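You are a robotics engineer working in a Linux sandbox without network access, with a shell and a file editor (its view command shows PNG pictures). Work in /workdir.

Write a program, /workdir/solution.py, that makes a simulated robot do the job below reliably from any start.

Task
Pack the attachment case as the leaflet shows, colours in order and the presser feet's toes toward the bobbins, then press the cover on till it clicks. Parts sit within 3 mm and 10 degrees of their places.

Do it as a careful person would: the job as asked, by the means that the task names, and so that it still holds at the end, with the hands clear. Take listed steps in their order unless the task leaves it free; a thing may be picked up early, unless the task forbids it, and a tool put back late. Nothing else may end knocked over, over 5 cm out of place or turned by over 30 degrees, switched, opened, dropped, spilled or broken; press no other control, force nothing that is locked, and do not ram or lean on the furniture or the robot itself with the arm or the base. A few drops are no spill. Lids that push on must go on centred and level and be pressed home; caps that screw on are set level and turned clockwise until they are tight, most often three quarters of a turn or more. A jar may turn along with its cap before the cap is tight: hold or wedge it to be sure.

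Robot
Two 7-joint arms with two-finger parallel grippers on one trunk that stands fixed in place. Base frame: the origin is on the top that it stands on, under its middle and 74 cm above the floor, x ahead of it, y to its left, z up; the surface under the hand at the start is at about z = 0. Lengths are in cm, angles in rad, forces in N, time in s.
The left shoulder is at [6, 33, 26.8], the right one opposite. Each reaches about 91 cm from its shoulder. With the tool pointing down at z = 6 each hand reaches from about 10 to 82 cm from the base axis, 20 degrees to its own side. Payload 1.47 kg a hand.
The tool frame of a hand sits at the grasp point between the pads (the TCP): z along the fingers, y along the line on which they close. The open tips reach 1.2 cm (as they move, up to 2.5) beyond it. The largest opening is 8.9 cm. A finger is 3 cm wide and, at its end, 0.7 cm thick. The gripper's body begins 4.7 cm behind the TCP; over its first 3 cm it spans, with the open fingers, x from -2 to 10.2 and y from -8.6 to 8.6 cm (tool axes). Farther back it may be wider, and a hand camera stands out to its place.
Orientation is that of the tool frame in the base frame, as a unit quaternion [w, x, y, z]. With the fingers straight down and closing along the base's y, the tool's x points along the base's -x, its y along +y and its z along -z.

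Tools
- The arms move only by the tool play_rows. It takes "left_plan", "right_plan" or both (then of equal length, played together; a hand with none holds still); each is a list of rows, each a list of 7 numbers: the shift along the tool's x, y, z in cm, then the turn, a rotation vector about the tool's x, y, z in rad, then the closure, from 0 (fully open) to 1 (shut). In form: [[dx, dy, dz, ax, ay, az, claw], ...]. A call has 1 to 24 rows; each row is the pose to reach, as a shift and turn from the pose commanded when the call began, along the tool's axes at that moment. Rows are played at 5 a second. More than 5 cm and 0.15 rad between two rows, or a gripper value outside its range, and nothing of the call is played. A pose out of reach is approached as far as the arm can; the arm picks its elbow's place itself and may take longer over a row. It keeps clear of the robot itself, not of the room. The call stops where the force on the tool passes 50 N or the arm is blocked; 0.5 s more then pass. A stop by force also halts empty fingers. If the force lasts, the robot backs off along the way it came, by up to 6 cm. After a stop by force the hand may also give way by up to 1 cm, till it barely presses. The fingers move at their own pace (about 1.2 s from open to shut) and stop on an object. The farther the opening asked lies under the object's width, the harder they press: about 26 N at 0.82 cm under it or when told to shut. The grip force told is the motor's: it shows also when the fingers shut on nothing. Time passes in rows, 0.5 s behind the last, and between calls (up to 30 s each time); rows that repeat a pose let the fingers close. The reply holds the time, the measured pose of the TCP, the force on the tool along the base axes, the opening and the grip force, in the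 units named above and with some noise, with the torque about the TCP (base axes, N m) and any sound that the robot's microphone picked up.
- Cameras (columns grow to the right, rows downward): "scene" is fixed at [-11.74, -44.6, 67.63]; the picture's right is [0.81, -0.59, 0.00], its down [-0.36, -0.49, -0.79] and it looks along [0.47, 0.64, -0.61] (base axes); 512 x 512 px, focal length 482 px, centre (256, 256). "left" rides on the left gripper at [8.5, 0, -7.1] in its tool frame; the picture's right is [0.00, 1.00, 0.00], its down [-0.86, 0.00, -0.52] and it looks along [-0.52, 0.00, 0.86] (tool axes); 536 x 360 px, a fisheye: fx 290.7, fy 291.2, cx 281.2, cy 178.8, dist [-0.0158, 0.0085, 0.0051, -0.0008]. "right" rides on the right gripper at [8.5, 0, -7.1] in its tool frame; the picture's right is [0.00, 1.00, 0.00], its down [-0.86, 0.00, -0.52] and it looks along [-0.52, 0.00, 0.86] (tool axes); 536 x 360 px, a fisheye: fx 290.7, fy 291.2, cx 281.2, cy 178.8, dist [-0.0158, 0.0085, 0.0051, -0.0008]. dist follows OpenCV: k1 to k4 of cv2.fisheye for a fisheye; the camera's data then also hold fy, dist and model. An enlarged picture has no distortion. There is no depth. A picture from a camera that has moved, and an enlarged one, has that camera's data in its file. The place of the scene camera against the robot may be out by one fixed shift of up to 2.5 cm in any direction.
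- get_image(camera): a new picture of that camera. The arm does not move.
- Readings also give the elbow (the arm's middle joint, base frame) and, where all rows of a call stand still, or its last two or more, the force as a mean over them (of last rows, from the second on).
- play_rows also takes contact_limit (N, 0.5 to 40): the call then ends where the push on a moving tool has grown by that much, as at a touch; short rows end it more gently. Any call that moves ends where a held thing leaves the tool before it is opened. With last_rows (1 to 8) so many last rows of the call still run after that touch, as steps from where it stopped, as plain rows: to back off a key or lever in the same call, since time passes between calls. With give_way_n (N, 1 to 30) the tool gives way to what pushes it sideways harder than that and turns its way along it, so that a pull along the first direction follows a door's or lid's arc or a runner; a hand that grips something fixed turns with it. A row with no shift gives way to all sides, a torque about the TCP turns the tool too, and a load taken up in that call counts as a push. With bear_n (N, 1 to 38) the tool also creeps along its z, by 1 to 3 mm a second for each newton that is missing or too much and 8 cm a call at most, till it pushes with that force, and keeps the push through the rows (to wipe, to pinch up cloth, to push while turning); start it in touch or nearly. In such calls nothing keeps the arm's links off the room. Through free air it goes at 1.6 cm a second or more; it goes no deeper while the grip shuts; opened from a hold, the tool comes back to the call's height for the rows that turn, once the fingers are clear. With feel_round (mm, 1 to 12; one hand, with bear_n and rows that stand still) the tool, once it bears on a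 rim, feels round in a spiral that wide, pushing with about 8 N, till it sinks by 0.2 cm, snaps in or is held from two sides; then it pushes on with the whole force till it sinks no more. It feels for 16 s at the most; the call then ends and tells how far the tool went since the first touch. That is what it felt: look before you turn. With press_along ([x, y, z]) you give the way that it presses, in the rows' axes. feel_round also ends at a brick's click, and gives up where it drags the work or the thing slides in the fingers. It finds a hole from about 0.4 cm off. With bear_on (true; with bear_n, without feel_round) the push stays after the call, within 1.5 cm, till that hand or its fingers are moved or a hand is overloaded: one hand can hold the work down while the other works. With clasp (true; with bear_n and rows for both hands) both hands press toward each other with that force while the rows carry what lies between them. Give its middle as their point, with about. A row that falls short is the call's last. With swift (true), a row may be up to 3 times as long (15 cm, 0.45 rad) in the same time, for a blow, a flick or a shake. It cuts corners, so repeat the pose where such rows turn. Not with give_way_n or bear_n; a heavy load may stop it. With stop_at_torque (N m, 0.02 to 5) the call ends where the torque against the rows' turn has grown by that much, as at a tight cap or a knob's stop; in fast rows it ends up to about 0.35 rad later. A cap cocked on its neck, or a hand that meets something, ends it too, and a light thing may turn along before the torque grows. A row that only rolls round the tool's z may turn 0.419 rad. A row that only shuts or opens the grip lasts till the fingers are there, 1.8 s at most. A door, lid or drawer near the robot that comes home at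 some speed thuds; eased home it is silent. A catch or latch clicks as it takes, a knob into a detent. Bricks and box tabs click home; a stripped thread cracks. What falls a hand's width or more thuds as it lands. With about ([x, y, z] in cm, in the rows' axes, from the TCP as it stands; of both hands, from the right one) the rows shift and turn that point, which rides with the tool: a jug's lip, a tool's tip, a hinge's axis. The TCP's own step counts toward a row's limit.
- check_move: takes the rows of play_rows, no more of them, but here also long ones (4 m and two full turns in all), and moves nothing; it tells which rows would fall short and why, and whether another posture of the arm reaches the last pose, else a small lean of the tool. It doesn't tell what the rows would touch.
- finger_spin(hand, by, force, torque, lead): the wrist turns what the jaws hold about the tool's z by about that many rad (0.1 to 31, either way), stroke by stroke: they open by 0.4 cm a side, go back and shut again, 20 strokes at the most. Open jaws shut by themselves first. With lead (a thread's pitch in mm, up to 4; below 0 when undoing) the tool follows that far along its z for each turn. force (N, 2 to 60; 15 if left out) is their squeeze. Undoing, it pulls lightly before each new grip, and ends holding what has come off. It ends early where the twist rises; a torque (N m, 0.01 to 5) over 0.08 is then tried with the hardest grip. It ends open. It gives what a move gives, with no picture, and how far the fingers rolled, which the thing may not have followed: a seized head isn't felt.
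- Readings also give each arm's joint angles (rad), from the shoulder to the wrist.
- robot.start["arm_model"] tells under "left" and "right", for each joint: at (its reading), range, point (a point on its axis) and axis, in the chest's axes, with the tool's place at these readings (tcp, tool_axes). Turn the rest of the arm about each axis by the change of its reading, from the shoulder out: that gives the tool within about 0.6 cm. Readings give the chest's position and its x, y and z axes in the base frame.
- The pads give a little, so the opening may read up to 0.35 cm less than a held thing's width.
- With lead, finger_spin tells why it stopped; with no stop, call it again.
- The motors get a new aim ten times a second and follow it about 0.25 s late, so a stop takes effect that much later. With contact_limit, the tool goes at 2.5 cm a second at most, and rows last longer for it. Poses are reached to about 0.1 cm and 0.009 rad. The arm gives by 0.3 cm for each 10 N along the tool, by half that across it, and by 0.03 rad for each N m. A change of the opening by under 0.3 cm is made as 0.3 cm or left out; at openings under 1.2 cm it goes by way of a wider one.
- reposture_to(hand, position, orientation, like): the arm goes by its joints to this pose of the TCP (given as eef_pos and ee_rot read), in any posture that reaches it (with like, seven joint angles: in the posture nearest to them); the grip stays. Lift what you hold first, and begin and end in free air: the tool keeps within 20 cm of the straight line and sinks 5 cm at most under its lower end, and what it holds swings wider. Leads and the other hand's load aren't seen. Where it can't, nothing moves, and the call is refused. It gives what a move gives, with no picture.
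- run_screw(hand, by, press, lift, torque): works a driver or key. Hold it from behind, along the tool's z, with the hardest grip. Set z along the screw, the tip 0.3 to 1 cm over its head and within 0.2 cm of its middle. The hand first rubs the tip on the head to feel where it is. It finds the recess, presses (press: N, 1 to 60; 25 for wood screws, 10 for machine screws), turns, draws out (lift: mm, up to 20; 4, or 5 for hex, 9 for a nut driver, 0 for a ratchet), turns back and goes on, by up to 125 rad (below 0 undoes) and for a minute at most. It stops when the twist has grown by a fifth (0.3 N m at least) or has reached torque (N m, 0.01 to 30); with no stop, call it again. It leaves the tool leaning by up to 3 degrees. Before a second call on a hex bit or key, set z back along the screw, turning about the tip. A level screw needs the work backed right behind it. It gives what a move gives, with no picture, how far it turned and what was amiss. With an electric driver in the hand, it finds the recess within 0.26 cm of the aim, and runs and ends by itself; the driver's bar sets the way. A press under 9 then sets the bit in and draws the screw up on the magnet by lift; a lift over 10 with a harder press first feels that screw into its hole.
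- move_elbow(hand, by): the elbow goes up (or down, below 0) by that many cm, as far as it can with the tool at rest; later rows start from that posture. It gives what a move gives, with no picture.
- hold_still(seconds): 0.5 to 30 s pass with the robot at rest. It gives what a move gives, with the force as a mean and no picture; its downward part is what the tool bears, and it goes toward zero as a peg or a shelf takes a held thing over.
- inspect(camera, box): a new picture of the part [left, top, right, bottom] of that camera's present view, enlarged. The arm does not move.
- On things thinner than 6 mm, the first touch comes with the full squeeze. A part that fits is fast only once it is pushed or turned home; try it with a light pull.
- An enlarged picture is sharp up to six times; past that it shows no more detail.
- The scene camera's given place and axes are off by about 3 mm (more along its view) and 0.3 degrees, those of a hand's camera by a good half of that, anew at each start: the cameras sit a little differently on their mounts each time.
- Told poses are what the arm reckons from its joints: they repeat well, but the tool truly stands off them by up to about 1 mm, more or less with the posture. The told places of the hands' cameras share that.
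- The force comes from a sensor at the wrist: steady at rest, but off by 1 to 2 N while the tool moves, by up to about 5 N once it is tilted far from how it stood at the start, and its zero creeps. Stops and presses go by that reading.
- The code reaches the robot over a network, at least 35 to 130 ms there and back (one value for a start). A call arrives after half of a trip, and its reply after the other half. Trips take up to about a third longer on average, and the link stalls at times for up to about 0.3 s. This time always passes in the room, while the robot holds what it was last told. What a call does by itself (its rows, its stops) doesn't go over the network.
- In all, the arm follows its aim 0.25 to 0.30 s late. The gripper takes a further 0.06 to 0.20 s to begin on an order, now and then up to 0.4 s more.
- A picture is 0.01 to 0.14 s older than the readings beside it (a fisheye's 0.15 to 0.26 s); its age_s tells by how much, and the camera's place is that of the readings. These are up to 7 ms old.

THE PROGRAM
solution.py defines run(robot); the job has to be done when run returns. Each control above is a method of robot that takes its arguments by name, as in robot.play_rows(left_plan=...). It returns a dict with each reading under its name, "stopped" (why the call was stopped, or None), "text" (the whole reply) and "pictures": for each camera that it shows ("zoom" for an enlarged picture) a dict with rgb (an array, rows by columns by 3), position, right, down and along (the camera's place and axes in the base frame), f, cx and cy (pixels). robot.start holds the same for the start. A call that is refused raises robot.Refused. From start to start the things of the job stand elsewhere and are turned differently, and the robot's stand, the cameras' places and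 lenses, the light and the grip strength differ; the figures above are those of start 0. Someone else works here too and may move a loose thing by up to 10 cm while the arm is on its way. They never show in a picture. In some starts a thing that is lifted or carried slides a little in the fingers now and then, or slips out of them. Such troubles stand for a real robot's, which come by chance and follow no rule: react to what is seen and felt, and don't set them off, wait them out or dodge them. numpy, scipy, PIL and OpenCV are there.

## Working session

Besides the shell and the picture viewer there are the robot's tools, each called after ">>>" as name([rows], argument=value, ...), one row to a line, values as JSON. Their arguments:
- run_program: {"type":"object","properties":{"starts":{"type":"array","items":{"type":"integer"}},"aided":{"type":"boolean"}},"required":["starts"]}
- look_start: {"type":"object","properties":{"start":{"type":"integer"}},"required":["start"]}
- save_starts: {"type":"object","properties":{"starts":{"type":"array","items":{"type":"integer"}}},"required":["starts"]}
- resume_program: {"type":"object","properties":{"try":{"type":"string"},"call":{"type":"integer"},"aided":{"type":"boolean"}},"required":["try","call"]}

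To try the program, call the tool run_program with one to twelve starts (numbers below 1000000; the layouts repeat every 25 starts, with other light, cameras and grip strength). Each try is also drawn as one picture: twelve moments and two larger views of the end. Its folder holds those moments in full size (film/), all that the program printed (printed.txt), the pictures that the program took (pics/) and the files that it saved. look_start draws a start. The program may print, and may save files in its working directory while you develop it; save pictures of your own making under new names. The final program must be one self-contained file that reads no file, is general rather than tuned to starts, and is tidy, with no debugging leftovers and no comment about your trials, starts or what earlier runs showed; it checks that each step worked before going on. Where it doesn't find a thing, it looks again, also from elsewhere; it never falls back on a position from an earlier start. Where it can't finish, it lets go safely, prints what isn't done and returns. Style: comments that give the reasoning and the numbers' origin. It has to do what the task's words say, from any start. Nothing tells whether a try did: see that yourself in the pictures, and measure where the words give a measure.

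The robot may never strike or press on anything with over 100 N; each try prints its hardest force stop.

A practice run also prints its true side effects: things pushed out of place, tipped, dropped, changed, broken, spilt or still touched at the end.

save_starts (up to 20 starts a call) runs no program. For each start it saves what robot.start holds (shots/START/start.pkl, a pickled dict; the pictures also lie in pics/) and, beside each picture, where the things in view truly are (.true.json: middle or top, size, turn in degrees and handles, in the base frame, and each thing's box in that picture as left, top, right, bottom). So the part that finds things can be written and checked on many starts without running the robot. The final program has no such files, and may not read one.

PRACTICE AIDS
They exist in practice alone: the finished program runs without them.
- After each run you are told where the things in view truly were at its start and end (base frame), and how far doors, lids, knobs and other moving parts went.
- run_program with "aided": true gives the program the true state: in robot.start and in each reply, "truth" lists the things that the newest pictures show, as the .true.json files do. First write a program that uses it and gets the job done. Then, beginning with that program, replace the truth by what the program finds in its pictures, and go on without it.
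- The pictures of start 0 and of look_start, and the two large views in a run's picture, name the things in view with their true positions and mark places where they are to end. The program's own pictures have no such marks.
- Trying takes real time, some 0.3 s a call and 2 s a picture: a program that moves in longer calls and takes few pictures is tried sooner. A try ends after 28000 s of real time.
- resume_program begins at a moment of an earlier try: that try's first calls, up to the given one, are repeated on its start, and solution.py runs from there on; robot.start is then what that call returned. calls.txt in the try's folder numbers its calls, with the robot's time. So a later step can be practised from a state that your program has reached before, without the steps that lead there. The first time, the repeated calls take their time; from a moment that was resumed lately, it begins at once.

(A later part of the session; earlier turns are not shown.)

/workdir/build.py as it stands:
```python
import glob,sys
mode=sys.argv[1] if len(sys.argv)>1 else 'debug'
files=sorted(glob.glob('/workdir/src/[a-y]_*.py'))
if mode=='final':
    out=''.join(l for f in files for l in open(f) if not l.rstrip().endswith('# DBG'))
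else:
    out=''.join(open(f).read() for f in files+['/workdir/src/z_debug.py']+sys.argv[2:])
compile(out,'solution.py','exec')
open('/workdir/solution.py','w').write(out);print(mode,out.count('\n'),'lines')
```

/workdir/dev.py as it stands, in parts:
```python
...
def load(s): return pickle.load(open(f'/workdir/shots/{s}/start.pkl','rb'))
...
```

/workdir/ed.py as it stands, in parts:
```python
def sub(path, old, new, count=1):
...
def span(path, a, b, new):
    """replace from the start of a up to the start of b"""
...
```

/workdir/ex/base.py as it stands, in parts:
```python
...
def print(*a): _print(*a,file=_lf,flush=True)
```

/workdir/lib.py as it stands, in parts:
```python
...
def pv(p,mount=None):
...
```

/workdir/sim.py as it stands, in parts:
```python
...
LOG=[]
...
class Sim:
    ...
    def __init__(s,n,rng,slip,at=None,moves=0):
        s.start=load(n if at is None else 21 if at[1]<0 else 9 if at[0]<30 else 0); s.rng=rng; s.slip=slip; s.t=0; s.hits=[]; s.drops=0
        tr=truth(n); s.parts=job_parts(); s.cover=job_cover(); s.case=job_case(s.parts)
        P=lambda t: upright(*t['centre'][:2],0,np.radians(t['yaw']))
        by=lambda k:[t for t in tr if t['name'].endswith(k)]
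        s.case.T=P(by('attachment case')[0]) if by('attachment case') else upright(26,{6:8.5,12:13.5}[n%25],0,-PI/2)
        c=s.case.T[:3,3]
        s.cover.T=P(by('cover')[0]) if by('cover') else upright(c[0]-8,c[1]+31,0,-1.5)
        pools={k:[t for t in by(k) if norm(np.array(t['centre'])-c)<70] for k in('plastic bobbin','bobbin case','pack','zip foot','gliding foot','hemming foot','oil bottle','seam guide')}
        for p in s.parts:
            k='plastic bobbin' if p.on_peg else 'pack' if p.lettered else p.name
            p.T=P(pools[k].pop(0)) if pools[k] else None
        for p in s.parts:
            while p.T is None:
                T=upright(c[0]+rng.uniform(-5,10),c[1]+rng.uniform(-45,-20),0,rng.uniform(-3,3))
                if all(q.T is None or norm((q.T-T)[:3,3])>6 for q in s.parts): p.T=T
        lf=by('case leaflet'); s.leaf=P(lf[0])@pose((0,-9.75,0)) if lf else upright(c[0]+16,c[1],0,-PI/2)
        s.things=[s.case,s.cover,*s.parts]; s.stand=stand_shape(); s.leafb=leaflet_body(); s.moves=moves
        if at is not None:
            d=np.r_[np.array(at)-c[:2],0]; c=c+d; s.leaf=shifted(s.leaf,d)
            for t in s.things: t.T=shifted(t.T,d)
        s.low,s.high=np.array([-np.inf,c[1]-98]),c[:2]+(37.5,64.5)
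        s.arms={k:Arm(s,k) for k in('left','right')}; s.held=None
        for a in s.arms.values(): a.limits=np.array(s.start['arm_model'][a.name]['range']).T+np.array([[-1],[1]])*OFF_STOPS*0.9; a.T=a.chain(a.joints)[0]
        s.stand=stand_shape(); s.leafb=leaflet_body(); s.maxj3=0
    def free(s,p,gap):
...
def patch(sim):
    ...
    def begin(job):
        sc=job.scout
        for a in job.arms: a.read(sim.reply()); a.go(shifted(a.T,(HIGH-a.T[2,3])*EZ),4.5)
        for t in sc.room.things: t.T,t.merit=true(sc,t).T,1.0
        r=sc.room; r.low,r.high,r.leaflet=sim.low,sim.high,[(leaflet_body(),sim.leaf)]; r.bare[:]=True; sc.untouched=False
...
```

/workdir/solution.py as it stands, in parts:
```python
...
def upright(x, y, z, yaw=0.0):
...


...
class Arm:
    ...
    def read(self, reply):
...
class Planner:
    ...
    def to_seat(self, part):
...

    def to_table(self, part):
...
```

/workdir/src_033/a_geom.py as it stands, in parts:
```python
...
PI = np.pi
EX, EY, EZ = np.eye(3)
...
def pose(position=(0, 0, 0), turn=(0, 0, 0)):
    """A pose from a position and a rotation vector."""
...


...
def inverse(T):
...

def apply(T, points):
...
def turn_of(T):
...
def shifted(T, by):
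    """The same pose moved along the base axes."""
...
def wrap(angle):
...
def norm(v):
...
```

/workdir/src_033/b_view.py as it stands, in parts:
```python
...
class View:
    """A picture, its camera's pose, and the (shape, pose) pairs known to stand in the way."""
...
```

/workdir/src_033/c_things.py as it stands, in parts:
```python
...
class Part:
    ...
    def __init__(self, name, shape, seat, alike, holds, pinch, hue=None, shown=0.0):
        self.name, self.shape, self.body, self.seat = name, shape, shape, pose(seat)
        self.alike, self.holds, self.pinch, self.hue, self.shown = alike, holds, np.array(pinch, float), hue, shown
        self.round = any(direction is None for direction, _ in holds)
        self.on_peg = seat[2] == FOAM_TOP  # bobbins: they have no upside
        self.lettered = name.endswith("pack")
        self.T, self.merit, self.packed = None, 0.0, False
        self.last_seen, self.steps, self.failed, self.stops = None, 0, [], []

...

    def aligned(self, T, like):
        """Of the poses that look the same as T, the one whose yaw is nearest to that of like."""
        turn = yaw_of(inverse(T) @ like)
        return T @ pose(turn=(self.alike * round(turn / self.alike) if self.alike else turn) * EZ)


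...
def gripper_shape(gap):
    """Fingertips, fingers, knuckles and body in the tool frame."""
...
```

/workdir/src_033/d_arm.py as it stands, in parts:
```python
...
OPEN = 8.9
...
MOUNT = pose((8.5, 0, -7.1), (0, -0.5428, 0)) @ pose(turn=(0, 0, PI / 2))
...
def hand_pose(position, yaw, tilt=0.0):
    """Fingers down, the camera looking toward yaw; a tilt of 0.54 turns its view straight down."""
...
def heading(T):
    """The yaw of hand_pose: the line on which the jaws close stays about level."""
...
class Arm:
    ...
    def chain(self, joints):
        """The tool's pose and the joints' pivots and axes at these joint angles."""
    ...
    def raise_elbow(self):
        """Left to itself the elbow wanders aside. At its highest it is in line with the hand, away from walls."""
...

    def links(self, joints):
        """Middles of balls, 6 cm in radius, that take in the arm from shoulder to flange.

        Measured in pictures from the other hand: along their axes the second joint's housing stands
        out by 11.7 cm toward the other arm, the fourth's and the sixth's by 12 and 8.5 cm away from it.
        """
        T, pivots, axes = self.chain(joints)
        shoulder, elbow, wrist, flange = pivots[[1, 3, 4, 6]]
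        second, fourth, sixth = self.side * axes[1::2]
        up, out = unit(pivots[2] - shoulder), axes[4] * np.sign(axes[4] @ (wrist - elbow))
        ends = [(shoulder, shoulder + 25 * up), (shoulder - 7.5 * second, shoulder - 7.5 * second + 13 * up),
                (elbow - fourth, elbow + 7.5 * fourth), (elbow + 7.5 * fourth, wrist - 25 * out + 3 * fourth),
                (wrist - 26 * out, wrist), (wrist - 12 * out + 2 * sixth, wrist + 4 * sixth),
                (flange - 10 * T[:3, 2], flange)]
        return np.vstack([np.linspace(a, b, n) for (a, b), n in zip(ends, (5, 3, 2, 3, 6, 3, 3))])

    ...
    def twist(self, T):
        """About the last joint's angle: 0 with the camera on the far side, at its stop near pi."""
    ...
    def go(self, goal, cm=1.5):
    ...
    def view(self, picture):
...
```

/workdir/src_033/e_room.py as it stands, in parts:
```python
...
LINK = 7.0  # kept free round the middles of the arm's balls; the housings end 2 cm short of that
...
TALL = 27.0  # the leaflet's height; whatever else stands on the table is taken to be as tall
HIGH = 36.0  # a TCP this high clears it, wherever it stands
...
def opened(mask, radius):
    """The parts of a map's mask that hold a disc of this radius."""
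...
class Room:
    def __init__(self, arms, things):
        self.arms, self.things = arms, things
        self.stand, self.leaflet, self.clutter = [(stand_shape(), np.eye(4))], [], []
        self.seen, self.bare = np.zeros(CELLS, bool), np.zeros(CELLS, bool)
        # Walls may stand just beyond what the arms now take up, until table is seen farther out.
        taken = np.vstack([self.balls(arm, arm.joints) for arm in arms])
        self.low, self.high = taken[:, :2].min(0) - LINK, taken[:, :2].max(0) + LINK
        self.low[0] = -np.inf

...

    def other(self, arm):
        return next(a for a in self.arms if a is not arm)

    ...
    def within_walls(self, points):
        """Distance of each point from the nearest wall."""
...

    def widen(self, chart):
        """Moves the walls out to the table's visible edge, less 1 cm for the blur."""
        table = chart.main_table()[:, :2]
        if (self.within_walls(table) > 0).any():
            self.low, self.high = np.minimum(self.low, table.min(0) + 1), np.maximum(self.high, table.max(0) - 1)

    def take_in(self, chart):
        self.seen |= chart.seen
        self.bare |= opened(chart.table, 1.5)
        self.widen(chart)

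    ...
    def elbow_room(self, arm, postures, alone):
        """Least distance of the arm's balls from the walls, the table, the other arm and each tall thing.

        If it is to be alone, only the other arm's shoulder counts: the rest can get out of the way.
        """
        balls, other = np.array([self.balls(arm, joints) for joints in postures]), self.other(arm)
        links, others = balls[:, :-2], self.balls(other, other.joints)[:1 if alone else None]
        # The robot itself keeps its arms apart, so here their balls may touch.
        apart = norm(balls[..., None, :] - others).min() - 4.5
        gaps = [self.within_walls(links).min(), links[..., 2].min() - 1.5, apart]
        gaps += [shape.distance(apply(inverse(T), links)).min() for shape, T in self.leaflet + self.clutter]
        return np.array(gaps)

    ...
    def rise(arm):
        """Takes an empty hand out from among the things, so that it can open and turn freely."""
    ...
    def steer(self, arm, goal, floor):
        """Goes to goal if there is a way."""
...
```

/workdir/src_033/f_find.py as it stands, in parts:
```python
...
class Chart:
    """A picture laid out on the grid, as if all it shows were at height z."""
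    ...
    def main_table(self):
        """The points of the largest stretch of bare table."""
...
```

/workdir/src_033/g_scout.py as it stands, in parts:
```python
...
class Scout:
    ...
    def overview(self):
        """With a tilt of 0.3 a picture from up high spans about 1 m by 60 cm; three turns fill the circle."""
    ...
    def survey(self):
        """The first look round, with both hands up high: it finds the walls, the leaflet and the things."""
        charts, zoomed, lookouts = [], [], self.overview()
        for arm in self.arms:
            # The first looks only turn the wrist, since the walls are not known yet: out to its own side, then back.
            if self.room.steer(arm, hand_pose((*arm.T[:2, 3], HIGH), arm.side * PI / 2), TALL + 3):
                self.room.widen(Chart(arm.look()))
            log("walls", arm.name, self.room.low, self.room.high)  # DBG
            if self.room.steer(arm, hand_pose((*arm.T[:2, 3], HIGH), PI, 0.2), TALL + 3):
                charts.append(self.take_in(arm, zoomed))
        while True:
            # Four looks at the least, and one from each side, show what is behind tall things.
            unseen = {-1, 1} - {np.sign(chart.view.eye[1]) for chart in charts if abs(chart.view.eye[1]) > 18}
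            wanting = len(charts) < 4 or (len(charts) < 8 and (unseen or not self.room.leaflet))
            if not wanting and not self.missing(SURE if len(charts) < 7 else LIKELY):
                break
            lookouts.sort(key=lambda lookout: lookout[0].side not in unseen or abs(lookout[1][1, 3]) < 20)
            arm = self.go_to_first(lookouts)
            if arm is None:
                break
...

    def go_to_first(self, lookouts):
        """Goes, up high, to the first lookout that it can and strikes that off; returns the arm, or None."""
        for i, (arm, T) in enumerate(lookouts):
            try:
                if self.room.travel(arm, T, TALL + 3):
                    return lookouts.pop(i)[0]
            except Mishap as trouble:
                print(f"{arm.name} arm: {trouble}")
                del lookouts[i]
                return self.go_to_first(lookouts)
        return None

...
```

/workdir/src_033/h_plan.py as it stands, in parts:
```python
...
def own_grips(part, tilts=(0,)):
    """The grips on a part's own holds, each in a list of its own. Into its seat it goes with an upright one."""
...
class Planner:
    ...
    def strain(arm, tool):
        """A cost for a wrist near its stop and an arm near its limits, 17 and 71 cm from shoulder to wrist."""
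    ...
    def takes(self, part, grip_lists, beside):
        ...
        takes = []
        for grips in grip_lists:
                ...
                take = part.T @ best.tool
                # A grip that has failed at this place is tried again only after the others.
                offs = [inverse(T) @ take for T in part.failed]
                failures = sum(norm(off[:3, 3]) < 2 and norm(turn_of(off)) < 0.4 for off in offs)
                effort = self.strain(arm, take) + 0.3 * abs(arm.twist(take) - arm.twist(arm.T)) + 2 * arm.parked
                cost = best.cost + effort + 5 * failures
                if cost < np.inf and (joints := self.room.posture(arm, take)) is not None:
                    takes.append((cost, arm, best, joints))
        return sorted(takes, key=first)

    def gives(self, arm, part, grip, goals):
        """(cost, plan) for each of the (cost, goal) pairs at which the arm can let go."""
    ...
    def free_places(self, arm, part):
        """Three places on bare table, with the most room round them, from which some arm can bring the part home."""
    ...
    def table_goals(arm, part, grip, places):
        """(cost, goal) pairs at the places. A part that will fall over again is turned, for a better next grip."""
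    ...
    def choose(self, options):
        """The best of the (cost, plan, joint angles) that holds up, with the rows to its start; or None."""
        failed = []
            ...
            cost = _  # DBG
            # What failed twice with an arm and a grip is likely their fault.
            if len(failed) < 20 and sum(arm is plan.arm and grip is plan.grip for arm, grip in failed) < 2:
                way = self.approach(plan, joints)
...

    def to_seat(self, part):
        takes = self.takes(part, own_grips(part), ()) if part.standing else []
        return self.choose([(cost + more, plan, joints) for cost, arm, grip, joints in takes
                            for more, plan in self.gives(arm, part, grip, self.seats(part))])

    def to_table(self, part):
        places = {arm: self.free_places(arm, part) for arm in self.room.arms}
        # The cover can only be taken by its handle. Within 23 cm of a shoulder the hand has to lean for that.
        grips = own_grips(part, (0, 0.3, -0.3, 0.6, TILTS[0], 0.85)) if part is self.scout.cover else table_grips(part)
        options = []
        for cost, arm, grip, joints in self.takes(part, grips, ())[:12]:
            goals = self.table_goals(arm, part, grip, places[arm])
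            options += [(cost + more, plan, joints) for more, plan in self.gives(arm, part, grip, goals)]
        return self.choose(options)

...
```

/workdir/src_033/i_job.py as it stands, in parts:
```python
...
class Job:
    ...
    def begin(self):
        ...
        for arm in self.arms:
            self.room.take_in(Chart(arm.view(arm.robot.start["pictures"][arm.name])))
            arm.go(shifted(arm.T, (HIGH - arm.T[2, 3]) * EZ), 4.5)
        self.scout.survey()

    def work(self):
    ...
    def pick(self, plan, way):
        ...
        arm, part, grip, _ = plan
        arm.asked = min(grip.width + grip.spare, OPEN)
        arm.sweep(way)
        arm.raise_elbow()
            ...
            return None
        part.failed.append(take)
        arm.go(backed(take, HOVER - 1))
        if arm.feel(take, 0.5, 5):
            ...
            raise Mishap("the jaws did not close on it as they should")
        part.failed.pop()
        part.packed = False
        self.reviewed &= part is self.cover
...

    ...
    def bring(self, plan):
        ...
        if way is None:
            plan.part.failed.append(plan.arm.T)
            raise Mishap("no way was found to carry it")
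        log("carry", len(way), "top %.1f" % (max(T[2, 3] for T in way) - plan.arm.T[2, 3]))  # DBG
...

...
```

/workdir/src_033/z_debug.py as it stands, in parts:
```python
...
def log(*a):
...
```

```bash
cd /workdir && cat > tmp.py <<'E'
from ed import *
# --- start postures
sub('d_arm.py','''    def links(self, joints):''','''    def unwind(self):
        """A wrist that starts near its stop has pushed the elbow far aside; turned back, it lets the elbow rise."""
        if abs(self.twist(self.T)) > 2.7:
            self.go(self.aim @ pose(turn=0.6 * self.side * np.sign(self.joints[6]) * EZ))
        self.raise_elbow()

    def links(self, joints):''')
span('e_room.py','''        # Walls may stand just beyond what''','''    def other(self''','''        self.low, self.high = np.array([-np.inf, 0]), np.zeros(2)

    def allow_for(self, arm):
        """Walls may stand just beyond what the arms take up, until table is seen farther out."""
        taken = self.balls(arm, arm.joints)[:-HAND_BALLS, :2]
        self.low, self.high = np.minimum(self.low, taken.min(0) - LINK), np.maximum(self.high, taken.max(0) + LINK)

    @staticmethod
    def balls(arm, joints):
        """The arm's links, and three more balls for the camera, the gripper's body and the fingers."""
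        return np.vstack([arm.links(joints), apply(arm.chain(joints)[0], [(8, 0, -8), (3, 0, -8), (0, 0, -3)])])

'''.replace('HAND_BALLS','3'))
sub('e_room.py','balls[:, :-2]','balls[:, :-3]')
sub('i_job.py','''            self.room.take_in(Chart(arm.view(arm.robot.start["pictures"][arm.name])))
            arm.go(shifted(arm.T, (HIGH - arm.T[2, 3]) * EZ), 4.5)
''','''            chart = Chart(arm.view(arm.robot.start["pictures"][arm.name]))
            arm.go(shifted(arm.T, (HIGH - arm.T[2, 3]) * EZ), 4.5)
            arm.unwind()
            self.room.allow_for(arm)
            self.room.take_in(chart)
''')
span('g_scout.py','''        for arm in self.arms:
            # The first looks only''','''        while True:''','''        for arm in self.arms:
            # The walls are not known yet, so the first look is out to the arm's own side, from where it is or nearer.
            stands = [(x, y) for x, y in (arm.T[:2, 3], (40, 20 * arm.side), (34, 12 * arm.side))]
            if any(self.room.steer(arm, hand_pose((*xy, HIGH), arm.side * PI / 2), TALL + 3) for xy in stands):
                self.room.widen(Chart(arm.look()))
            log("walls", arm.name, self.room.low, self.room.high)  # DBG
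            if self.room.steer(arm, hand_pose((*arm.T[:2, 3], HIGH), PI, 0.2), TALL + 3):
                charts.append(self.take_in(arm, zoomed))
'''.replace('[(x, y) for x, y in (arm.T[:2, 3], (40, 20 * arm.side), (34, 12 * arm.side))]','arm.T[:2, 3], (40, 20 * arm.side), (34, 12 * arm.side)'))
# --- retries vary
sub('c_things.py','self.last_seen, self.steps, self.failed, self.stops = None, 0, [], []','self.last_seen, self.steps, self.tries, self.stops = None, 0, [], []')
sub('c_things.py','''    def aligned(self, T, like):''','''    def failures(self):
        """The (arm, tool pose) pairs with which it was to be taken from where it still is."""
        return [(arm, tool) for place, arm, tool in self.tries if norm(place - self.place) < 2]

    def aligned(self, T, like):''')
span('h_plan.py','''                # A grip that has failed at''','''                if cost < np.inf and (joints''','''                effort = self.strain(arm, take) + 0.3 * abs(arm.twist(take) - arm.twist(arm.T)) + 2 * arm.parked
                # An arm that has failed at this place is tried again only after the other, the more so with that grip.
                failed = [norm(turn_of(inverse(tool) @ take)) for used, tool in part.failures() if used is arm]
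                cost = best.cost + effort + sum(7 if turn < 0.4 else 2 for turn in failed)
''')
sub('h_plan.py','''            # What failed twice with an arm and a grip is likely their fault.
            if len(failed) < 20 and sum(arm is plan.arm and grip is plan.grip for arm, grip in failed) < 2:''','''            # What failed twice with an arm and a grip is likely their fault; eight grips are enough for one arm.
            grips = [grip for arm, grip in failed if arm is plan.arm]
            if len(grips) < 16 and sum(grip is plan.grip for grip in grips) < 2:''')
sub('h_plan.py','''        takes = self.takes(part, own_grips(part), ()) if part.standing else []
''','''        # After three failures at one place it is first moved to a better one.
        takes = self.takes(part, own_grips(part), ()) if part.standing and len(part.failures()) < 3 else []
''')
span('h_plan.py','''        options = []
        for cost, arm, grip, joints in self.takes(part, grips, ())[:12]:''','''        return self.choose(options)''','''        takes, options = self.takes(part, grips, ()), []
        for arm in self.room.arms:
            for cost, _, grip, joints in islice((take for take in takes if take[1] is arm), 10):
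                goals = self.table_goals(arm, part, grip, places[arm])
                options += [(cost + more, plan, joints) for more, plan in self.gives(arm, part, grip, goals)]
''')
sub('h_plan.py','''        places = {arm: self.free_places(arm, part) for arm in self.room.arms}
''','')
sub('h_plan.py','''        for arm in self.room.arms:
            for cost, _, grip, joints in islice''','''        for arm in self.room.arms:
            places = self.free_places(arm, part)
            for cost, _, grip, joints in islice''')
sub('h_plan.py','places[arm]','places')
sub('i_job.py','''        arm.asked = min(grip.width + grip.spare, OPEN)
''','''        part.tries.append((part.place, arm, part.T @ grip.tool))
        arm.asked = min(grip.width + grip.spare, OPEN)
''')
sub('i_job.py','        part.failed.append(take)\n','')
sub('i_job.py','        part.failed.pop()\n','')
sub('i_job.py','            plan.part.failed.append(plan.arm.T)\n','')
E
python tmp.py && awk 'length>120 && !/# DBG/' src/*.py; cat > t_begin.py <<'E'
from sim import *
import os
ns=[int(a) for a in sys.argv[1:]] or sorted(int(d) for d in os.listdir('shots') if os.path.exists(f'shots/{d}/start.pkl'))
for n in ns:
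    LOG.clear(); s=Sim(n,np.random.default_rng(0),0); job=Job(s); sc=job.scout; r=sc.room
    mins=[99]; ap=[99]
    def body(a):
        mins.append((s.high-Room.balls(a,a.joints)[:,:2]).min()); o=[x for x in s.arms.values() if x is not a][0]
        ap.append(norm(Room.balls(a,a.joints)[:,None]-Room.balls(o,o.joints)).min())
    s.body=body; res=[]
    class Stop(Exception): pass
    def look(arm):
        if abs(wrap(heading(arm.T)-arm.side*PI/2))<0.1:
            res.append(arm.name[0]+'out%s'%arm.T[:2,3].round().astype(int))
            if arm.side>0: r.high[1]=max(r.high[1],min(s.high[1],arm.T[1,3]+70))
            else: r.low[1]=min(r.low[1],max(s.low[1],arm.T[1,3]-70))
        return None
    RealChart=lib.Chart; Arm.look=look
    rw=Room.widen; r.widen=lambda c: rw(r,c) if c is not None else None
    lib.Chart=lambda v,*a: None if v is None else RealChart(v,*a)
    sc.take_in=lambda arm,z: res.append(arm.name[0]+'back')
    def stop(*a): raise Stop
    sc.missing=stop; lib.np_sign=None
    try: job.begin()
    except (Stop,AttributeError): pass
    except Mishap as e: res.append('MISHAP %s'%e)
    lib.Chart=RealChart
    p0=[np.round(s.start[k+'_eef_pos'][:2]).astype(int) for k in('left','right')]
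    moved=any('%sout%s'%(k,p) not in res for k,p in zip('lr',p0))
    if len(res)!=4 or min(mins)<7 or min(ap)<11.5 or s.hits or moved or len(ns)<10 or r.high[0]>s.high[0]+1.5: print(n,n%25,res,'wall %.1f apart %.1f'%(min(mins),min(ap)),set(s.hits) or '',r.high-s.high,flush=True)
E
sed -i 's/tr=truth(n);/tr=truth(n%25);/' sim.py; time python t_begin.py 414 526 535 1006 321 2>&1 | tail -12
```

```text
    p.update(png=cv2.imencode(".png", view.data["rgb"])[1], tag=_ST["tag"], T=arm.T, mount=arm.mount, gap=arm.gap, arm=arm.name, q=arm.joints, n=_ST["n"], time=arm.time)
1006 6 ['lout[39  5]', 'lback', 'rout[ 40 -33]', 'rback'] wall 16.7 apart 26.1  [-0.5  0. ]
Traceback (most recent call last):
  File "/workdir/t_begin.py", line 5, in <module>
    LOG.clear(); s=Sim(n,np.random.default_rng(0),0); job=Job(s); sc=job.scout; r=sc.room
                   ~~~^^^^^^^^^^^^^^^^^^^^^^^^^^^^^^
  File "/workdir/sim.py", line 12, in __init__
    s.start=load(n if at is None else 21 if at[1]<0 else 9 if at[0]<30 else 0); s.rng=rng; s.slip=slip; s.t=0; s.hits=[]; s.drops=0
            ~~~~^^^^^^^^^^^^^^^^^^^^^^^^^^^^^^^^^^^^^^^^^^^^^^^^^^^^^^^^^^^^^^
  File "/workdir/dev.py", line 2, in load
    def load(s): return pickle.load(open(f'/workdir/shots/{s}/start.pkl','rb'))
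                                    ~~~~^^^^^^^^^^^^^^^^^^^^^^^^^^^^^^^^^^^^^^
FileNotFoundError: [Errno 2] No such file or directory: '/workdir/shots/321/start.pkl'
real	0m4.298s
user	0m4.187s
sys	0m0.098s
```

```bash
cd /workdir && python t_begin.py 414 526 535 614 1006; echo; time python t_begin.py 2>&1 | tail -50
```

```text
414 14 ['rout[ 45 -13]', 'rback'] wall 12.6 apart 29.6  [  0.    -40.525]
526 1 ['lout[49 36]', 'lback', 'rout[ 45 -13]', 'rback'] wall 16.0 apart 30.8  [0. 0.]
535 10 ['lout[44 31]', 'lback', 'rout[46 -8]', 'rback'] wall 21.5 apart 30.8  [0. 0.]
614 14 ['lout[46 32]', 'lback', 'rout[38 -9]', 'rback'] wall 9.3 apart 33.8  [0.5 0. ]
1006 6 ['lout[39  5]', 'lback', 'rout[ 40 -33]', 'rback'] wall 16.7 apart 26.1  [-0.5  0. ]

9 9 ['lout[53 -1]', 'lback', 'rout[ 41 -49]', 'rback'] wall 4.4 apart 41.6  [-0.5  0. ]
17 17 ['lout[46 25]', 'lback', 'rout[ 37 -13]', 'rback'] wall 20.9 apart 32.0  [0. 0.]
21 21 ['lout[39 -7]', 'lback', 'rout[ 37 -50]', 'rback'] wall 15.0 apart 27.3  [0. 0.]
22 22 ['lout[44 22]', 'lback', 'rout[38 -8]', 'rback'] wall 23.1 apart 23.4  [0.5 0. ]
414 14 ['rout[ 45 -13]', 'rback'] wall 12.6 apart 29.6  [  0.    -40.525]
502 2 ['lout[40 23]', 'lback', 'rout[ 45 -13]', 'rback'] wall 22.6 apart 27.8  [0. 0.]
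509 9 ['lout[46 -9]', 'lback', 'rout[ 45 -49]', 'rback'] wall 10.9 apart 31.8  [ 0.    -6.589]
526 1 ['lout[49 36]', 'lback', 'rout[ 45 -13]', 'rback'] wall 16.0 apart 30.8  [0. 0.]
527 2 ['lout[35 18]', 'lback', 'rout[ 37 -14]', 'rback'] wall 30.6 apart 24.2  [0. 0.]
531 6 ['lout[39  4]', 'lback', 'rout[ 35 -30]', 'rback'] wall 18.2 apart 24.3  [0. 0.]
536 11 ['lout[42 19]', 'lback', 'rout[ 37 -13]', 'rback'] wall 24.9 apart 24.0  [0. 0.]
537 12 ['lout[53  5]', 'lback', 'rout[ 46 -45]', 'rback'] wall 4.6 apart 42.4  [ 0.    -3.098]
542 17 ['lout[41 22]', 'lback', 'rout[ 45 -13]', 'rback'] wall 22.6 apart 26.7  [0. 0.]
544 19 ['lout[34 20]', 'lback', 'rout[39 -4]', 'rback'] wall 23.1 apart 15.4  [0. 0.]
553 3 ['lout[39 -5]', 'lback', 'rout[ 39 -49]', 'rback'] wall 18.9 apart 28.8  [0. 0.]
559 9 ['lout[49 -4]', 'lback', 'rout[ 27 -41]', 'rback'] wall 8.4 apart 34.9  [ 0.    -1.559]
563 13 ['lout[39 24]', 'lback', 'rout[ 44 -15]', 'rback'] wall 18.6 apart 27.1  [0.5 0. ]
569 19 ['lout[37 27]', 'lback', 'rout[39 -5]', 'rback'] wall 23.5 apart 25.0  [0. 0.]
614 14 ['lout[46 32]', 'lback', 'rout[38 -9]', 'rback'] wall 9.3 apart 33.8  [0.5 0. ]
1001 1 ['lout[45 27]', 'lback', 'rout[ 38 -10]', 'rback'] wall 22.4 apart 29.5  [0. 0.]
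1006 6 ['lout[39  5]', 'lback', 'rout[ 40 -33]', 'rback'] wall 16.7 apart 26.1  [-0.5  0. ]
real	1m7.186s
user	1m5.732s
sys	0m1.364s
```

```bash
cd /workdir && cat >> t_begin.py <<'E'
    if len(ns)==1: print('\n'.join(l[:200] for l in LOG[:30])); print(r.low,r.high)
E
python t_begin.py 414
```

```text
414 14 ['rout[ 45 -13]', 'rback'] wall 12.6 apart 29.6  [  0.    -40.525]
REFUSED reposture [49.254 32.11  36.015]
elbow left 8.39 0.00 [ 1.429  0.844 -2.044] [ 0.02  -0.151  0.   ] [ 0.003 -0.007  0.01 ]
rollout failed ('room', array([ 5.9, 25.3, 32.8]), array([6.3, 7. , 7. ]))
rollout failed ('room', array([ 5.9, 25.3, 32.8]), array([6.3, 7. , 7. ]))
rollout failed ('room', array([ 5.9, 25.3, 32.8]), array([6.3, 7. , 7. ]))
rollout failed ('room', array([ 5.9, 25.3, 32.8]), array([6.3, 7. , 7. ]))
rollout failed ('room', array([ 3.2, 25.3, 32.8]), array([6.3, 7. , 7. ]))
rollout failed ('room', array([-2.3, 25.3, 32.8]), array([6.3, 7. , 7. ]))
rollout failed ('room', array([-4.1, 25.3, 32.7]), array([6.3, 7. , 7. ]))
rollout failed ('room', array([ 2.1, 25.3, 32.2]), array([6.3, 7. , 7. ]))
rollout failed ('room', array([ 4.6, 25.3, 32.8]), array([6.3, 7. , 7. ]))
rollout failed ('room', array([-0.3, 25.3, 32.2]), array([6.3, 7. , 7. ]))
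no route left [49.3 32.1 36. ] [49.3 32.1 36. ] [ 0.02  -0.151  0.     1.825  0.001  1.466  2.562]
rollout failed ('room', array([ 3.1, 25.3, 20.1]), array([6.3, 7. , 7. ]))
rollout failed ('room', array([ 5. , 25.3, 20.1]), array([6.3, 7. , 7. ]))
rollout failed ('room', array([ 0.6, 25.3, 20.1]), array([6.3, 7. , 7. ]))
rollout failed ('room', array([ 4.2, 25.3, 20.1]), array([6.3, 7. , 7. ]))
rollout failed ('room', array([ 2. , 25.3, 20.1]), array([6.3, 7. , 7. ]))
rollout failed ('room', array([ 2.9, 25.3, 20.2]), array([6.3, 7. , 7. ]))
rollout failed ('room', array([ 3.6, 25.3, 20.1]), array([6.3, 7. , 7. ]))
rollout failed ('room', array([ 0.6, 25.3, 20.1]), array([6.3, 7. , 7. ]))
rollout failed ('room', array([ 5.5, 25.3, 19.9]), array([6.3, 7. , 7. ]))
rollout failed ('room', array([ 0.3, 25.3, 20.1]), array([6.3, 7. , 7. ]))
no route left [49.3 32.1 36. ] [40. 20. 36.] [ 0.02  -0.151  0.     1.825  0.001  1.466  2.562]
rollout failed ('room', array([ 3. , 25.3, 12.2]), array([6.3, 7. , 7. ]))
rollout failed ('room', array([ 4.5, 25.3, 12.3]), array([6.3, 7. , 7. ]))
rollout failed ('room', array([-0.2, 25.3, 12.2]), array([6.3, 7. , 7. ]))
rollout failed ('room', array([-5. , 25.3, 12.2]), array([6.3, 7. , 7. ]))
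rollout failed ('room', array([ 3.9, 25.3, 12.3]), array([6.3, 7. , 7. ]))
rollout failed ('room', array([ 2. , 25.3, 12.2]), array([6.3, 7. , 7. ]))
[ -inf -74.5] [63.5   47.475]
```

```bash
cd /workdir && sed -n '/^class View/,/def sees/p' src/b_view.py; cat > tmp.py <<'E'
from sim import *
import os
ns=sorted(int(d) for d in os.listdir('shots') if os.path.exists(f'shots/{d}/start.pkl'))
out=[]
for n in ns:
    s=Sim(n,np.random.default_rng(0),0); p=s.start['pictures']['scene']
    C=pose(p['position']); C[:3,:3]=np.c_[p['right'],p['down'],p['along']]
    t=Chart(View(p,C)).main_table()[:,:2]
    out.append((n,*s.start['left_eef_pos'][:2],*(t.max(0)-s.high),t[:,1].max(),t[:,1].min(),t[:,1].min()-s.low[1],p['position'][1]))
o=np.array(out); np.set_printoptions(precision=0)
print('over x',np.sort(o[:,3])[-8:],'over y',np.sort(o[:,4])[-8:],'low',np.sort(o[:,7])[:8])
print(o[o[:,2]>28][:,[0,2,5,8]].T)
E
python tmp.py
```

```text
class View:
    """A picture, its camera's pose, and the (shape, pose) pairs known to stand in the way."""

    def __init__(self, picture, camera, screens=()):
        self.data = picture
        self.image = picture["rgb"].astype(np.float32)
        self.smooth = cv2.GaussianBlur(self.image, (0, 0), 1.0)
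        self.camera = camera
        self.screens = list(screens)
        self._lines = {}

    @property
    def eye(self):
        return self.camera[:3, 3]

    def pixels(self, points):
        """Array coordinates (column, row) of points; the told centre counts from a pixel's corner."""
        c = (np.asarray(points, float) - self.eye) @ self.camera[:3, :3]
        if self.data.get("model") == "fisheye":
            r = np.hypot(c[..., 0], c[..., 1]) + 1e-9
            angle = np.minimum(np.arctan2(r, c[..., 2]), 1.5)
            scale = angle * np.polyval([*self.data["dist"][::-1], 1], angle ** 2) / r
        else:
            scale = 1 / np.maximum(c[..., 2], 1e-3)
        focal = (self.data["f"], self.data.get("fy", self.data["f"]))
        return c[..., :2] * scale[..., None] * focal + (self.data["cx"] - 0.5, self.data["cy"] - 0.5)

    def inside(self, uv, border=0):
        rows, columns = self.image.shape[:2]
        return ((uv >= border) & (uv <= (columns - 1 - border, rows - 1 - border))).all(-1)

    def sample(self, uv):
        uv = uv.astype(np.float32)
        return cv2.remap(self.image, uv[..., 0], uv[..., 1], cv2.INTER_LINEAR,
                         borderMode=cv2.BORDER_REPLICATE)

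    def scale_at(self, point):
        """Pixels per cm at a point."""
        return self.data["f"] / norm(point - self.eye)

    def sees(self, points):
over x [2. 2. 2. 2. 2. 2. 2. 2.] over y [2. 2. 2. 2. 2. 2. 2. 2.] low [-0.  2.  2.  6.  6.  8.  8.  8.]
[[  10.   19.  414.  519.  526.  535.  560.  576.  614. 1010. 1014. 1019.]
 [  32.   28.   32.   34.   37.   31.   65.   30.   32.   33.   32.   33.]
 [  88.   84.   74.   82.  -16.   90.   86.   86.   88.   62.   88.   52.]
 [ -22.  -24.   72.  -27.  -98.  -25.  -28.  -26.  -36.   25.  -32.   21.]]
```

```bash
cd /workdir && cat > tmp.py <<'E'
from sim import *
import os,glob
def comps(ch):
    _,lab=cv2.connectedComponents(opened(ch.table,2.0).astype(np.uint8))
    return sorted([ch.points[lab==i][:,:2] for i in range(1,lab.max()+1)],key=len,reverse=True)
bad=[];tot=0;H={}
def check(name,ch,s,m):
    global tot
    for k,t in enumerate(comps(ch)):
        tot+=1; over=(t.max(0)-s.high).max()
        if over>m: bad.append((len(t)/4,k,name,round(over,1)))
ns=sorted(int(d) for d in os.listdir('shots') if os.path.exists(f'shots/{d}/start.pkl'))
ys=[]
for n in ns:
    s=Sim(n,np.random.default_rng(0),0); H[n%25]=s; p=s.start['pictures']['scene']
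    C=pose(p['position']); C[:3,:3]=np.c_[p['right'],p['down'],p['along']]
    ch=Chart(View(p,C)); check('scene%d'%n,ch,s,3.5)
    ys.append(max(t[:,1].max() for t in comps(ch) if len(t)>400)-s.high[1])
    for k,a in s.arms.items(): check(k+str(n),Chart(View(s.start['pictures'][k],a.T@MOUNT,[(gripper_shape(a.gap),a.T)])),s,2)
print(np.sort(ys)[:20])
for r in sorted(glob.glob('runs/03[123]_*')):
    f=open(r+'/z.pkl','rb'); n=int(r.split('start')[1]); k=0
    while True:
        try:p=pickle.load(f)
        except EOFError:break
        if p.get('model')=='fisheye' and k<14:
            k+=1; p['rgb']=cv2.imdecode(p.pop('png'),1); check(r[5:]+':%d'%p['n'],Chart(pv(p)),H[n%25],2)
print(tot,len(bad)); print(sorted(bad,reverse=True)[:25])
E
time python tmp.py
```

```text
[-97.5 -94.  -86.5 -55.  -51.  -51.  -44.5 -42.  -41.  -40.5 -39.5 -36.  -35.  -34.5 -34.5 -33.5 -32.5 -31.  -28.  -26.5]
1507 2
[(133.5, 2, '033_start403:1', np.float64(9.0)), (88.5, 1, 'right528', np.float64(4.5))]
real	0m30.679s
user	0m29.864s
sys	0m1.288s
```

```bash
cd /workdir && cat > tmp.py <<'E'
from ed import *
span('g_scout.py','''        charts, zoomed, lookouts = [], [], self.overview()''','''            # Four looks at the least''','''        charts, zoomed, lookouts = [], [], self.overview()
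        hemmed_in = [arm for arm in self.arms if not self.find_wall(arm)]
        for arm in self.arms:
            if self.room.steer(arm, hand_pose((*arm.T[:2, 3], HIGH), PI, 0.2), TALL + 3):
                charts.append(self.take_in(arm, zoomed))
        while True:
            # Each look may have shown more room to turn in.
            hemmed_in = [arm for arm in hemmed_in if not self.find_wall(arm)]
''')
sub('g_scout.py','''    def go_to_first(self, lookouts):''','''    def find_wall(self, arm):
        """Looks out to the arm's own side, from where it is or from nearer the middle; returns whether it could."""
        for x, y in (arm.T[:2, 3], (40, 20 * arm.side), (34, 12 * arm.side)):
            if self.room.steer(arm, hand_pose((x, y, HIGH), arm.side * PI / 2), TALL + 3):
                self.room.widen(Chart(arm.look()))
                log("walls", arm.name, self.room.low, self.room.high)  # DBG
                return True
        return False

    def go_to_first(self, lookouts):''')
span('e_room.py','''    def widen(self, chart):''','''    def take_in(self, chart):''','''    def widen(self, chart, doubt=1):
        """Moves the walls out to the table's visible edge, less a doubt: 1 cm for the blur."""
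        table = chart.main_table()[:, :2]
        if (self.within_walls(table) > 0).any():
            self.low = np.minimum(self.low, table.min(0) + doubt)
            self.high = np.maximum(self.high, table.max(0) - doubt)

''')
sub('i_job.py','''        self.scout.survey()
''','''        # The scene camera's place may be 2.5 cm out, and it looks at a slant.
        scene = self.arms[0].robot.start["pictures"]["scene"]
        camera = pose(scene["position"])
        camera[:3, :3] = np.transpose([scene["right"], scene["down"], scene["along"]])
        self.room.widen(Chart(View(scene, camera)), 7)
        self.scout.survey()
''')
E
python tmp.py; sed -i 's/r.widen=lambda c: rw(r,c) if/r.widen=lambda c,*a: rw(r,c,*a) if/; s/ or moved or / or /' t_begin.py; time python t_begin.py 2>&1 | tail -30
```

```text
9 9 ['lout[53 -1]', 'rout[ 41 -49]', 'lback', 'rback'] wall 4.4 apart 33.9  [-0.5  0. ]
414 14 ['lout[49 32]', 'rout[ 45 -13]', 'lback', 'rback'] wall 6.2 apart 29.0  [0. 0.]
537 12 ['lout[53  5]', 'rout[ 46 -45]', 'lback', 'rback'] wall 4.6 apart 34.3  [ 0.    -3.098]
real	1m12.420s
user	1m10.157s
sys	0m1.719s
```

```bash
cd /workdir && sed -i 's/for a in job.arms: a.read(sim.reply()); a.go(shifted(a.T,(HIGH-a.T\[2,3\])\*EZ),4.5)$/&; a.unwind()/' sim.py && grep -c unwind sim.py; (MOVES=0.1 python sim.py 0.15 51 $(seq 500 512) > v/s1.txt 2>&1 &) ; MOVES=0.1 python sim.py 0.15 51 $(seq 513 523) 549 414 > v/s2.txt 2>&1; sleep 20; cat v/s1.txt v/s2.txt | cut -c1-150
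```

```text
1
500 51  ok t 536 cpu 29 steps 35 max 11 drops 3 puts 5 failopt 2 parks 4 j3 1.4 top 7.2 mis 5 
501 51  ok t 546 cpu 29 steps 34 max 7 drops 3 puts 5 failopt 2 parks 7 j3 1.1 top 7.2 mis 5 
502 51  ok t 415 cpu 20 steps 29 max 11 drops 2 puts 3 failopt 0 parks 4 j3 0.7 top 7.1 mis 4 
503 51  ok t 640 cpu 60 steps 36 max 15 drops 2 puts 7 failopt 15 parks 11 j3 1.5 top 10.4 mis 5 
504 51  ok t 503 cpu 30 steps 37 max 7 drops 3 puts 6 failopt 0 parks 3 j3 1.1 top 7.1 mis 6 
505 51  ok t 641 cpu 56 steps 36 max 15 drops 3 puts 7 failopt 28 parks 5 j3 1.2 top 7.0 mis 4 
506 51  ok t 535 cpu 46 steps 34 max 5 drops 3 puts 4 failopt 22 parks 6 j3 1.0 top 7.1 mis 6 
507 51  ok t 681 cpu 60 steps 35 max 7 drops 3 puts 6 failopt 35 parks 7 j3 1.1 top 7.2 mis 5 
508 51  ok t 558 cpu 27 steps 33 max 7 drops 3 puts 4 failopt 3 parks 7 j3 0.9 top 7.2 mis 6 
509 51  ok t 623 cpu 38 steps 32 max 7 drops 3 puts 5 failopt 11 parks 10 j3 1.2 top 8.4 mis 4 
510 51  ok t 602 cpu 56 steps 34 max 7 drops 3 puts 6 failopt 32 parks 6 j3 1.1 top 7.0 mis 4 {'orange needle pack'}
511 51  ok t 512 cpu 28 steps 36 max 8 drops 3 puts 6 failopt 1 parks 4 j3 0.8 top 7.0 mis 5 
513 51  ok t 528 cpu 27 steps 31 max 11 drops 3 puts 5 failopt 2 parks 7 j3 1.0 top 7.3 mis 3 
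514 51  BAD ['cover', 'bobbin case'] t 542 cpu 50 steps 59 max 26 drops 2 puts 5 failopt 2 parks 6 j3 1.0 top 4.9 mis 12 
515 51  ok t 566 cpu 47 steps 31 max 6 drops 3 puts 4 failopt 24 parks 6 j3 1.2 top 7.1 mis 4 
516 51  ok t 423 cpu 19 steps 30 max 5 drops 2 puts 2 failopt 0 parks 5 j3 0.9 top 7.0 mis 5 
517 51  ok t 493 cpu 26 steps 34 max 13 drops 3 puts 5 failopt 0 parks 6 j3 1.0 top 7.0 mis 4 
518 51  ok t 481 cpu 28 steps 33 max 7 drops 2 puts 4 failopt 0 parks 4 j3 1.1 top 7.3 mis 5 
519 51  ok t 618 cpu 39 steps 39 max 8 drops 3 puts 6 failopt 3 parks 5 j3 0.9 top 7.1 mis 7 
520 51  ok t 566 cpu 30 steps 34 max 14 drops 3 puts 6 failopt 0 parks 6 j3 1.3 top 7.2 mis 5 
521 51  ok t 508 cpu 26 steps 34 max 7 drops 3 puts 6 failopt 0 parks 3 j3 1.4 top 7.1 mis 4 
522 51  ok t 559 cpu 27 steps 36 max 11 drops 3 puts 5 failopt 1 parks 6 j3 1.4 top 7.1 mis 5 
523 51  BAD ['cover', 'bobbin case'] t 570 cpu 54 steps 61 max 26 drops 3 puts 6 failopt 14 parks 4 j3 1.0 top 5.6 mis 12 
549 51  ok t 546 cpu 38 steps 35 max 13 drops 2 puts 6 failopt 3 parks 5 j3 1.0 top 7.3 mis 6 
414 51  BAD ['cover', 'bobbin case'] t 538 cpu 48 steps 59 max 26 drops 2 puts 5 failopt 2 parks 6 j3 2.1 top 4.9 mis 12 
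```

```bash
cd /workdir && for f in 514 523; do grep -v "rollout failed" v/sim_${f}_51.txt | grep -n "SIM\|MISHAP\|== bobbin case\|option.*bobbin case" | tail -42 | head -26 | cut -c1-170; echo; done; grep -B8 -m1 HIT v/sim_510_51.txt | cut -c1-170
```

```text
12:SIMMOVE yellow bobbin [ 31.734 -22.181   0.45 ]
14:MISHAP yellow bobbin it is not where it was
28:SIMMOVE green bobbin [27.944 -2.309  0.45 ]
30:MISHAP green bobbin it is not where it was
55:SIMMOVE zip foot [ 8.812 16.607  1.2  ]
57:MISHAP zip foot it is not where it was
94:SIMDROP gliding foot [32.037  4.849  1.201] lean 3.14 floor 0
98:MISHAP gliding foot it slipped out of the fingers
126:SIMDROP gliding foot [27.389 22.096  2.218] lean 2.26 floor 1.57
130:MISHAP gliding foot it slipped out of the fingers
161:SIMMOVE hemming foot [52.786 -5.315  1.2  ]
163:MISHAP hemming foot it is not where it was
171:== bobbin case [41.3  -9.5   0.79]
172:option right bobbin case cost 0.9 w 2.30 1.4 lean 0.00 put 0.00 twists -1.34 -2.31 goal [21.7 16.1  1.2] 17
176:== bobbin case [56.5  -7.5   0.79]
177:option right bobbin case cost 1.4 w 2.30 1.4 lean 0.00 put 0.00 twists 2.03 1.95 goal [25.7 16.1  1.2] 30
178:SIMMOVE bobbin case [61.588 -3.631  0.79 ]
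180:MISHAP bobbin case it is not where it was
181:== bobbin case False
183:== bobbin case [61.59 -3.63  0.79]
185:MISHAP bobbin case no arm can take it where it lies
186:== bobbin case False
188:== bobbin case [61.59 -3.63  0.79]
190:MISHAP bobbin case no arm can take it where it lies
191:== bobbin case False
193:== bobbin case [61.59 -3.63  0.79]

25:SIMMOVE blue bobbin [ 41.566 -43.052   0.45 ]
27:MISHAP blue bobbin it is not where it was
45:SIMDROP gliding foot [ 35.904 -13.332   2.771] lean 3.14 floor 1.57
49:MISHAP gliding foot it slipped out of the fingers
77:SIMDROP gliding foot [ 39.698 -24.882   2.218] lean 2.26 floor 1.57
81:MISHAP gliding foot it slipped out of the fingers
109:SIMDROP hemming foot [ 34.015 -29.38    0.774] lean 1.91 floor 0
113:MISHAP hemming foot it slipped out of the fingers
138:== bobbin case [ 40.4  -45.7    0.79]
139:option right bobbin case cost 1.1 w 2.30 1.4 lean 0.00 put 0.00 twists 0.18 -1.39 goal [ 31.7 -23.9   1.2] 16
140:SIMMOVE bobbin case [ 38.681 -36.684   0.79 ]
142:MISHAP bobbin case it is not where it was
143:== bobbin case False
145:== bobbin case [ 38.68 -36.68   0.79]
146:option right bobbin case cost 0.5 w 2.30 1.4 lean 0.00 put 0.00 twists -0.96 -1.91 goal [ 31.7 -23.9   1.2] 4
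150:== bobbin case [ 64.   -37.1    0.79]
152:option right bobbin case cost 3.6 w 2.30 1.4 lean 0.00 put 0.00 twists -1.52 -1.87 goal [ 35.7 -23.9   1.2] 17
153:SIMMOVE bobbin case [ 70.47  -33.293   0.79 ]
155:MISHAP bobbin case it is not where it was
156:== bobbin case False
158:== bobbin case [ 70.47 -33.29   0.79]
160:MISHAP bobbin case no arm can take it where it lies
161:== bobbin case False
163:== bobbin case [ 70.47 -33.29   0.79]
165:MISHAP bobbin case no arm can take it where it lies
166:== bobbin case False

probe bobbin case short -0.11 side [ 0. -0.] [0. 0. 0.]
== orange needle pack [31.5  -6.6   0.75]
option left orange needle pack cost 3.2 w 4.80 1.4 lean 0.00 put 0.00 twists 0.06 0.09 goal [40.4 29.9  1.2] 12
gripped 4.700000000000001 [-0.  0. -0.] [0. 0. 0.]
carry 20 top 4.2
SIMDROP orange needle pack [42.7   13.609  3.97 ] lean 1.57 floor 1.57
left STOP the held thing left the tool HEARD None at [43.   11.16  5.76] gap 4.0 F [0. 0. 0.]
DROP orange needle pack [42.997 11.162  3.632] 4.0
HIT orange needle pack
```

```bash
cd /workdir && cat > t_nearwall.py <<'E'
from sim import *
# how often is there a plan for a part at distance d from the front wall
rng=np.random.default_rng(1)
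for d in map(float,sys.argv[1:]):
    res={}
    for n in (14,23,4,12):
        s=Sim(n,np.random.default_rng(0),0); patch(s); lib.print=lambda *a:None
        job=Job(s); job.begin()
        for i in (0,4,5,6,7,9,11,12):
            p=job.parts[i]; T0=p.T
            for k in range(2):
                for _ in range(50):
                    p.T=upright(s.high[0]-d,s.case.T[1,3]+rng.uniform(-45,-22),0,rng.uniform(-PI,PI)); s.parts[i].T=p.T
                    if s.free(s.parts[i],1.0): break
                try: ok=bool(job.planner.to_seat(p) or job.planner.to_table(p))
                except Mishap: ok=False
                res.setdefault(p.name,[]).append(ok)
            p.T=s.parts[i].T=T0
    print(d,{k:'%d/%d'%(sum(v),len(v)) for k,v in res.items()},flush=True)
E
nohup python t_nearwall.py 2 3 4 5 7 > v/nw.txt 2>&1 &
python build.py debug && python -c "import ast;ast.parse(open('solution.py').read())"; cat rep.py | head -30
```

```text
debug 2570 lines
import sys,glob,re
for f in sorted(glob.glob('runs/%s*/log.txt'%sys.argv[1])):
    L=open(f).read().split('\n'); print('---',f[5:-8])
    pr=[l for l in L if ' probe ' in l]
    print('  probes',len(pr),'survey',[l.split()[2] for l in L if ' survey ' in l],'covercase',[l.split()[4] for l in L if 'case fit' in l][-1],'failopts',sum(l.endswith('None') and 'option' in l for l in L))
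    for l in L:
        if re.search('MISHAP|DROP|REFUSED| pull |press 40|study|check |replan|gone',l) or ('STOP' in l and 'as was asked' not in l and 'left the tool' not in l) or ('HEARD' in l and 'HEARD None' not in l and 'snap' not in l): print('  ',l[:150])
```

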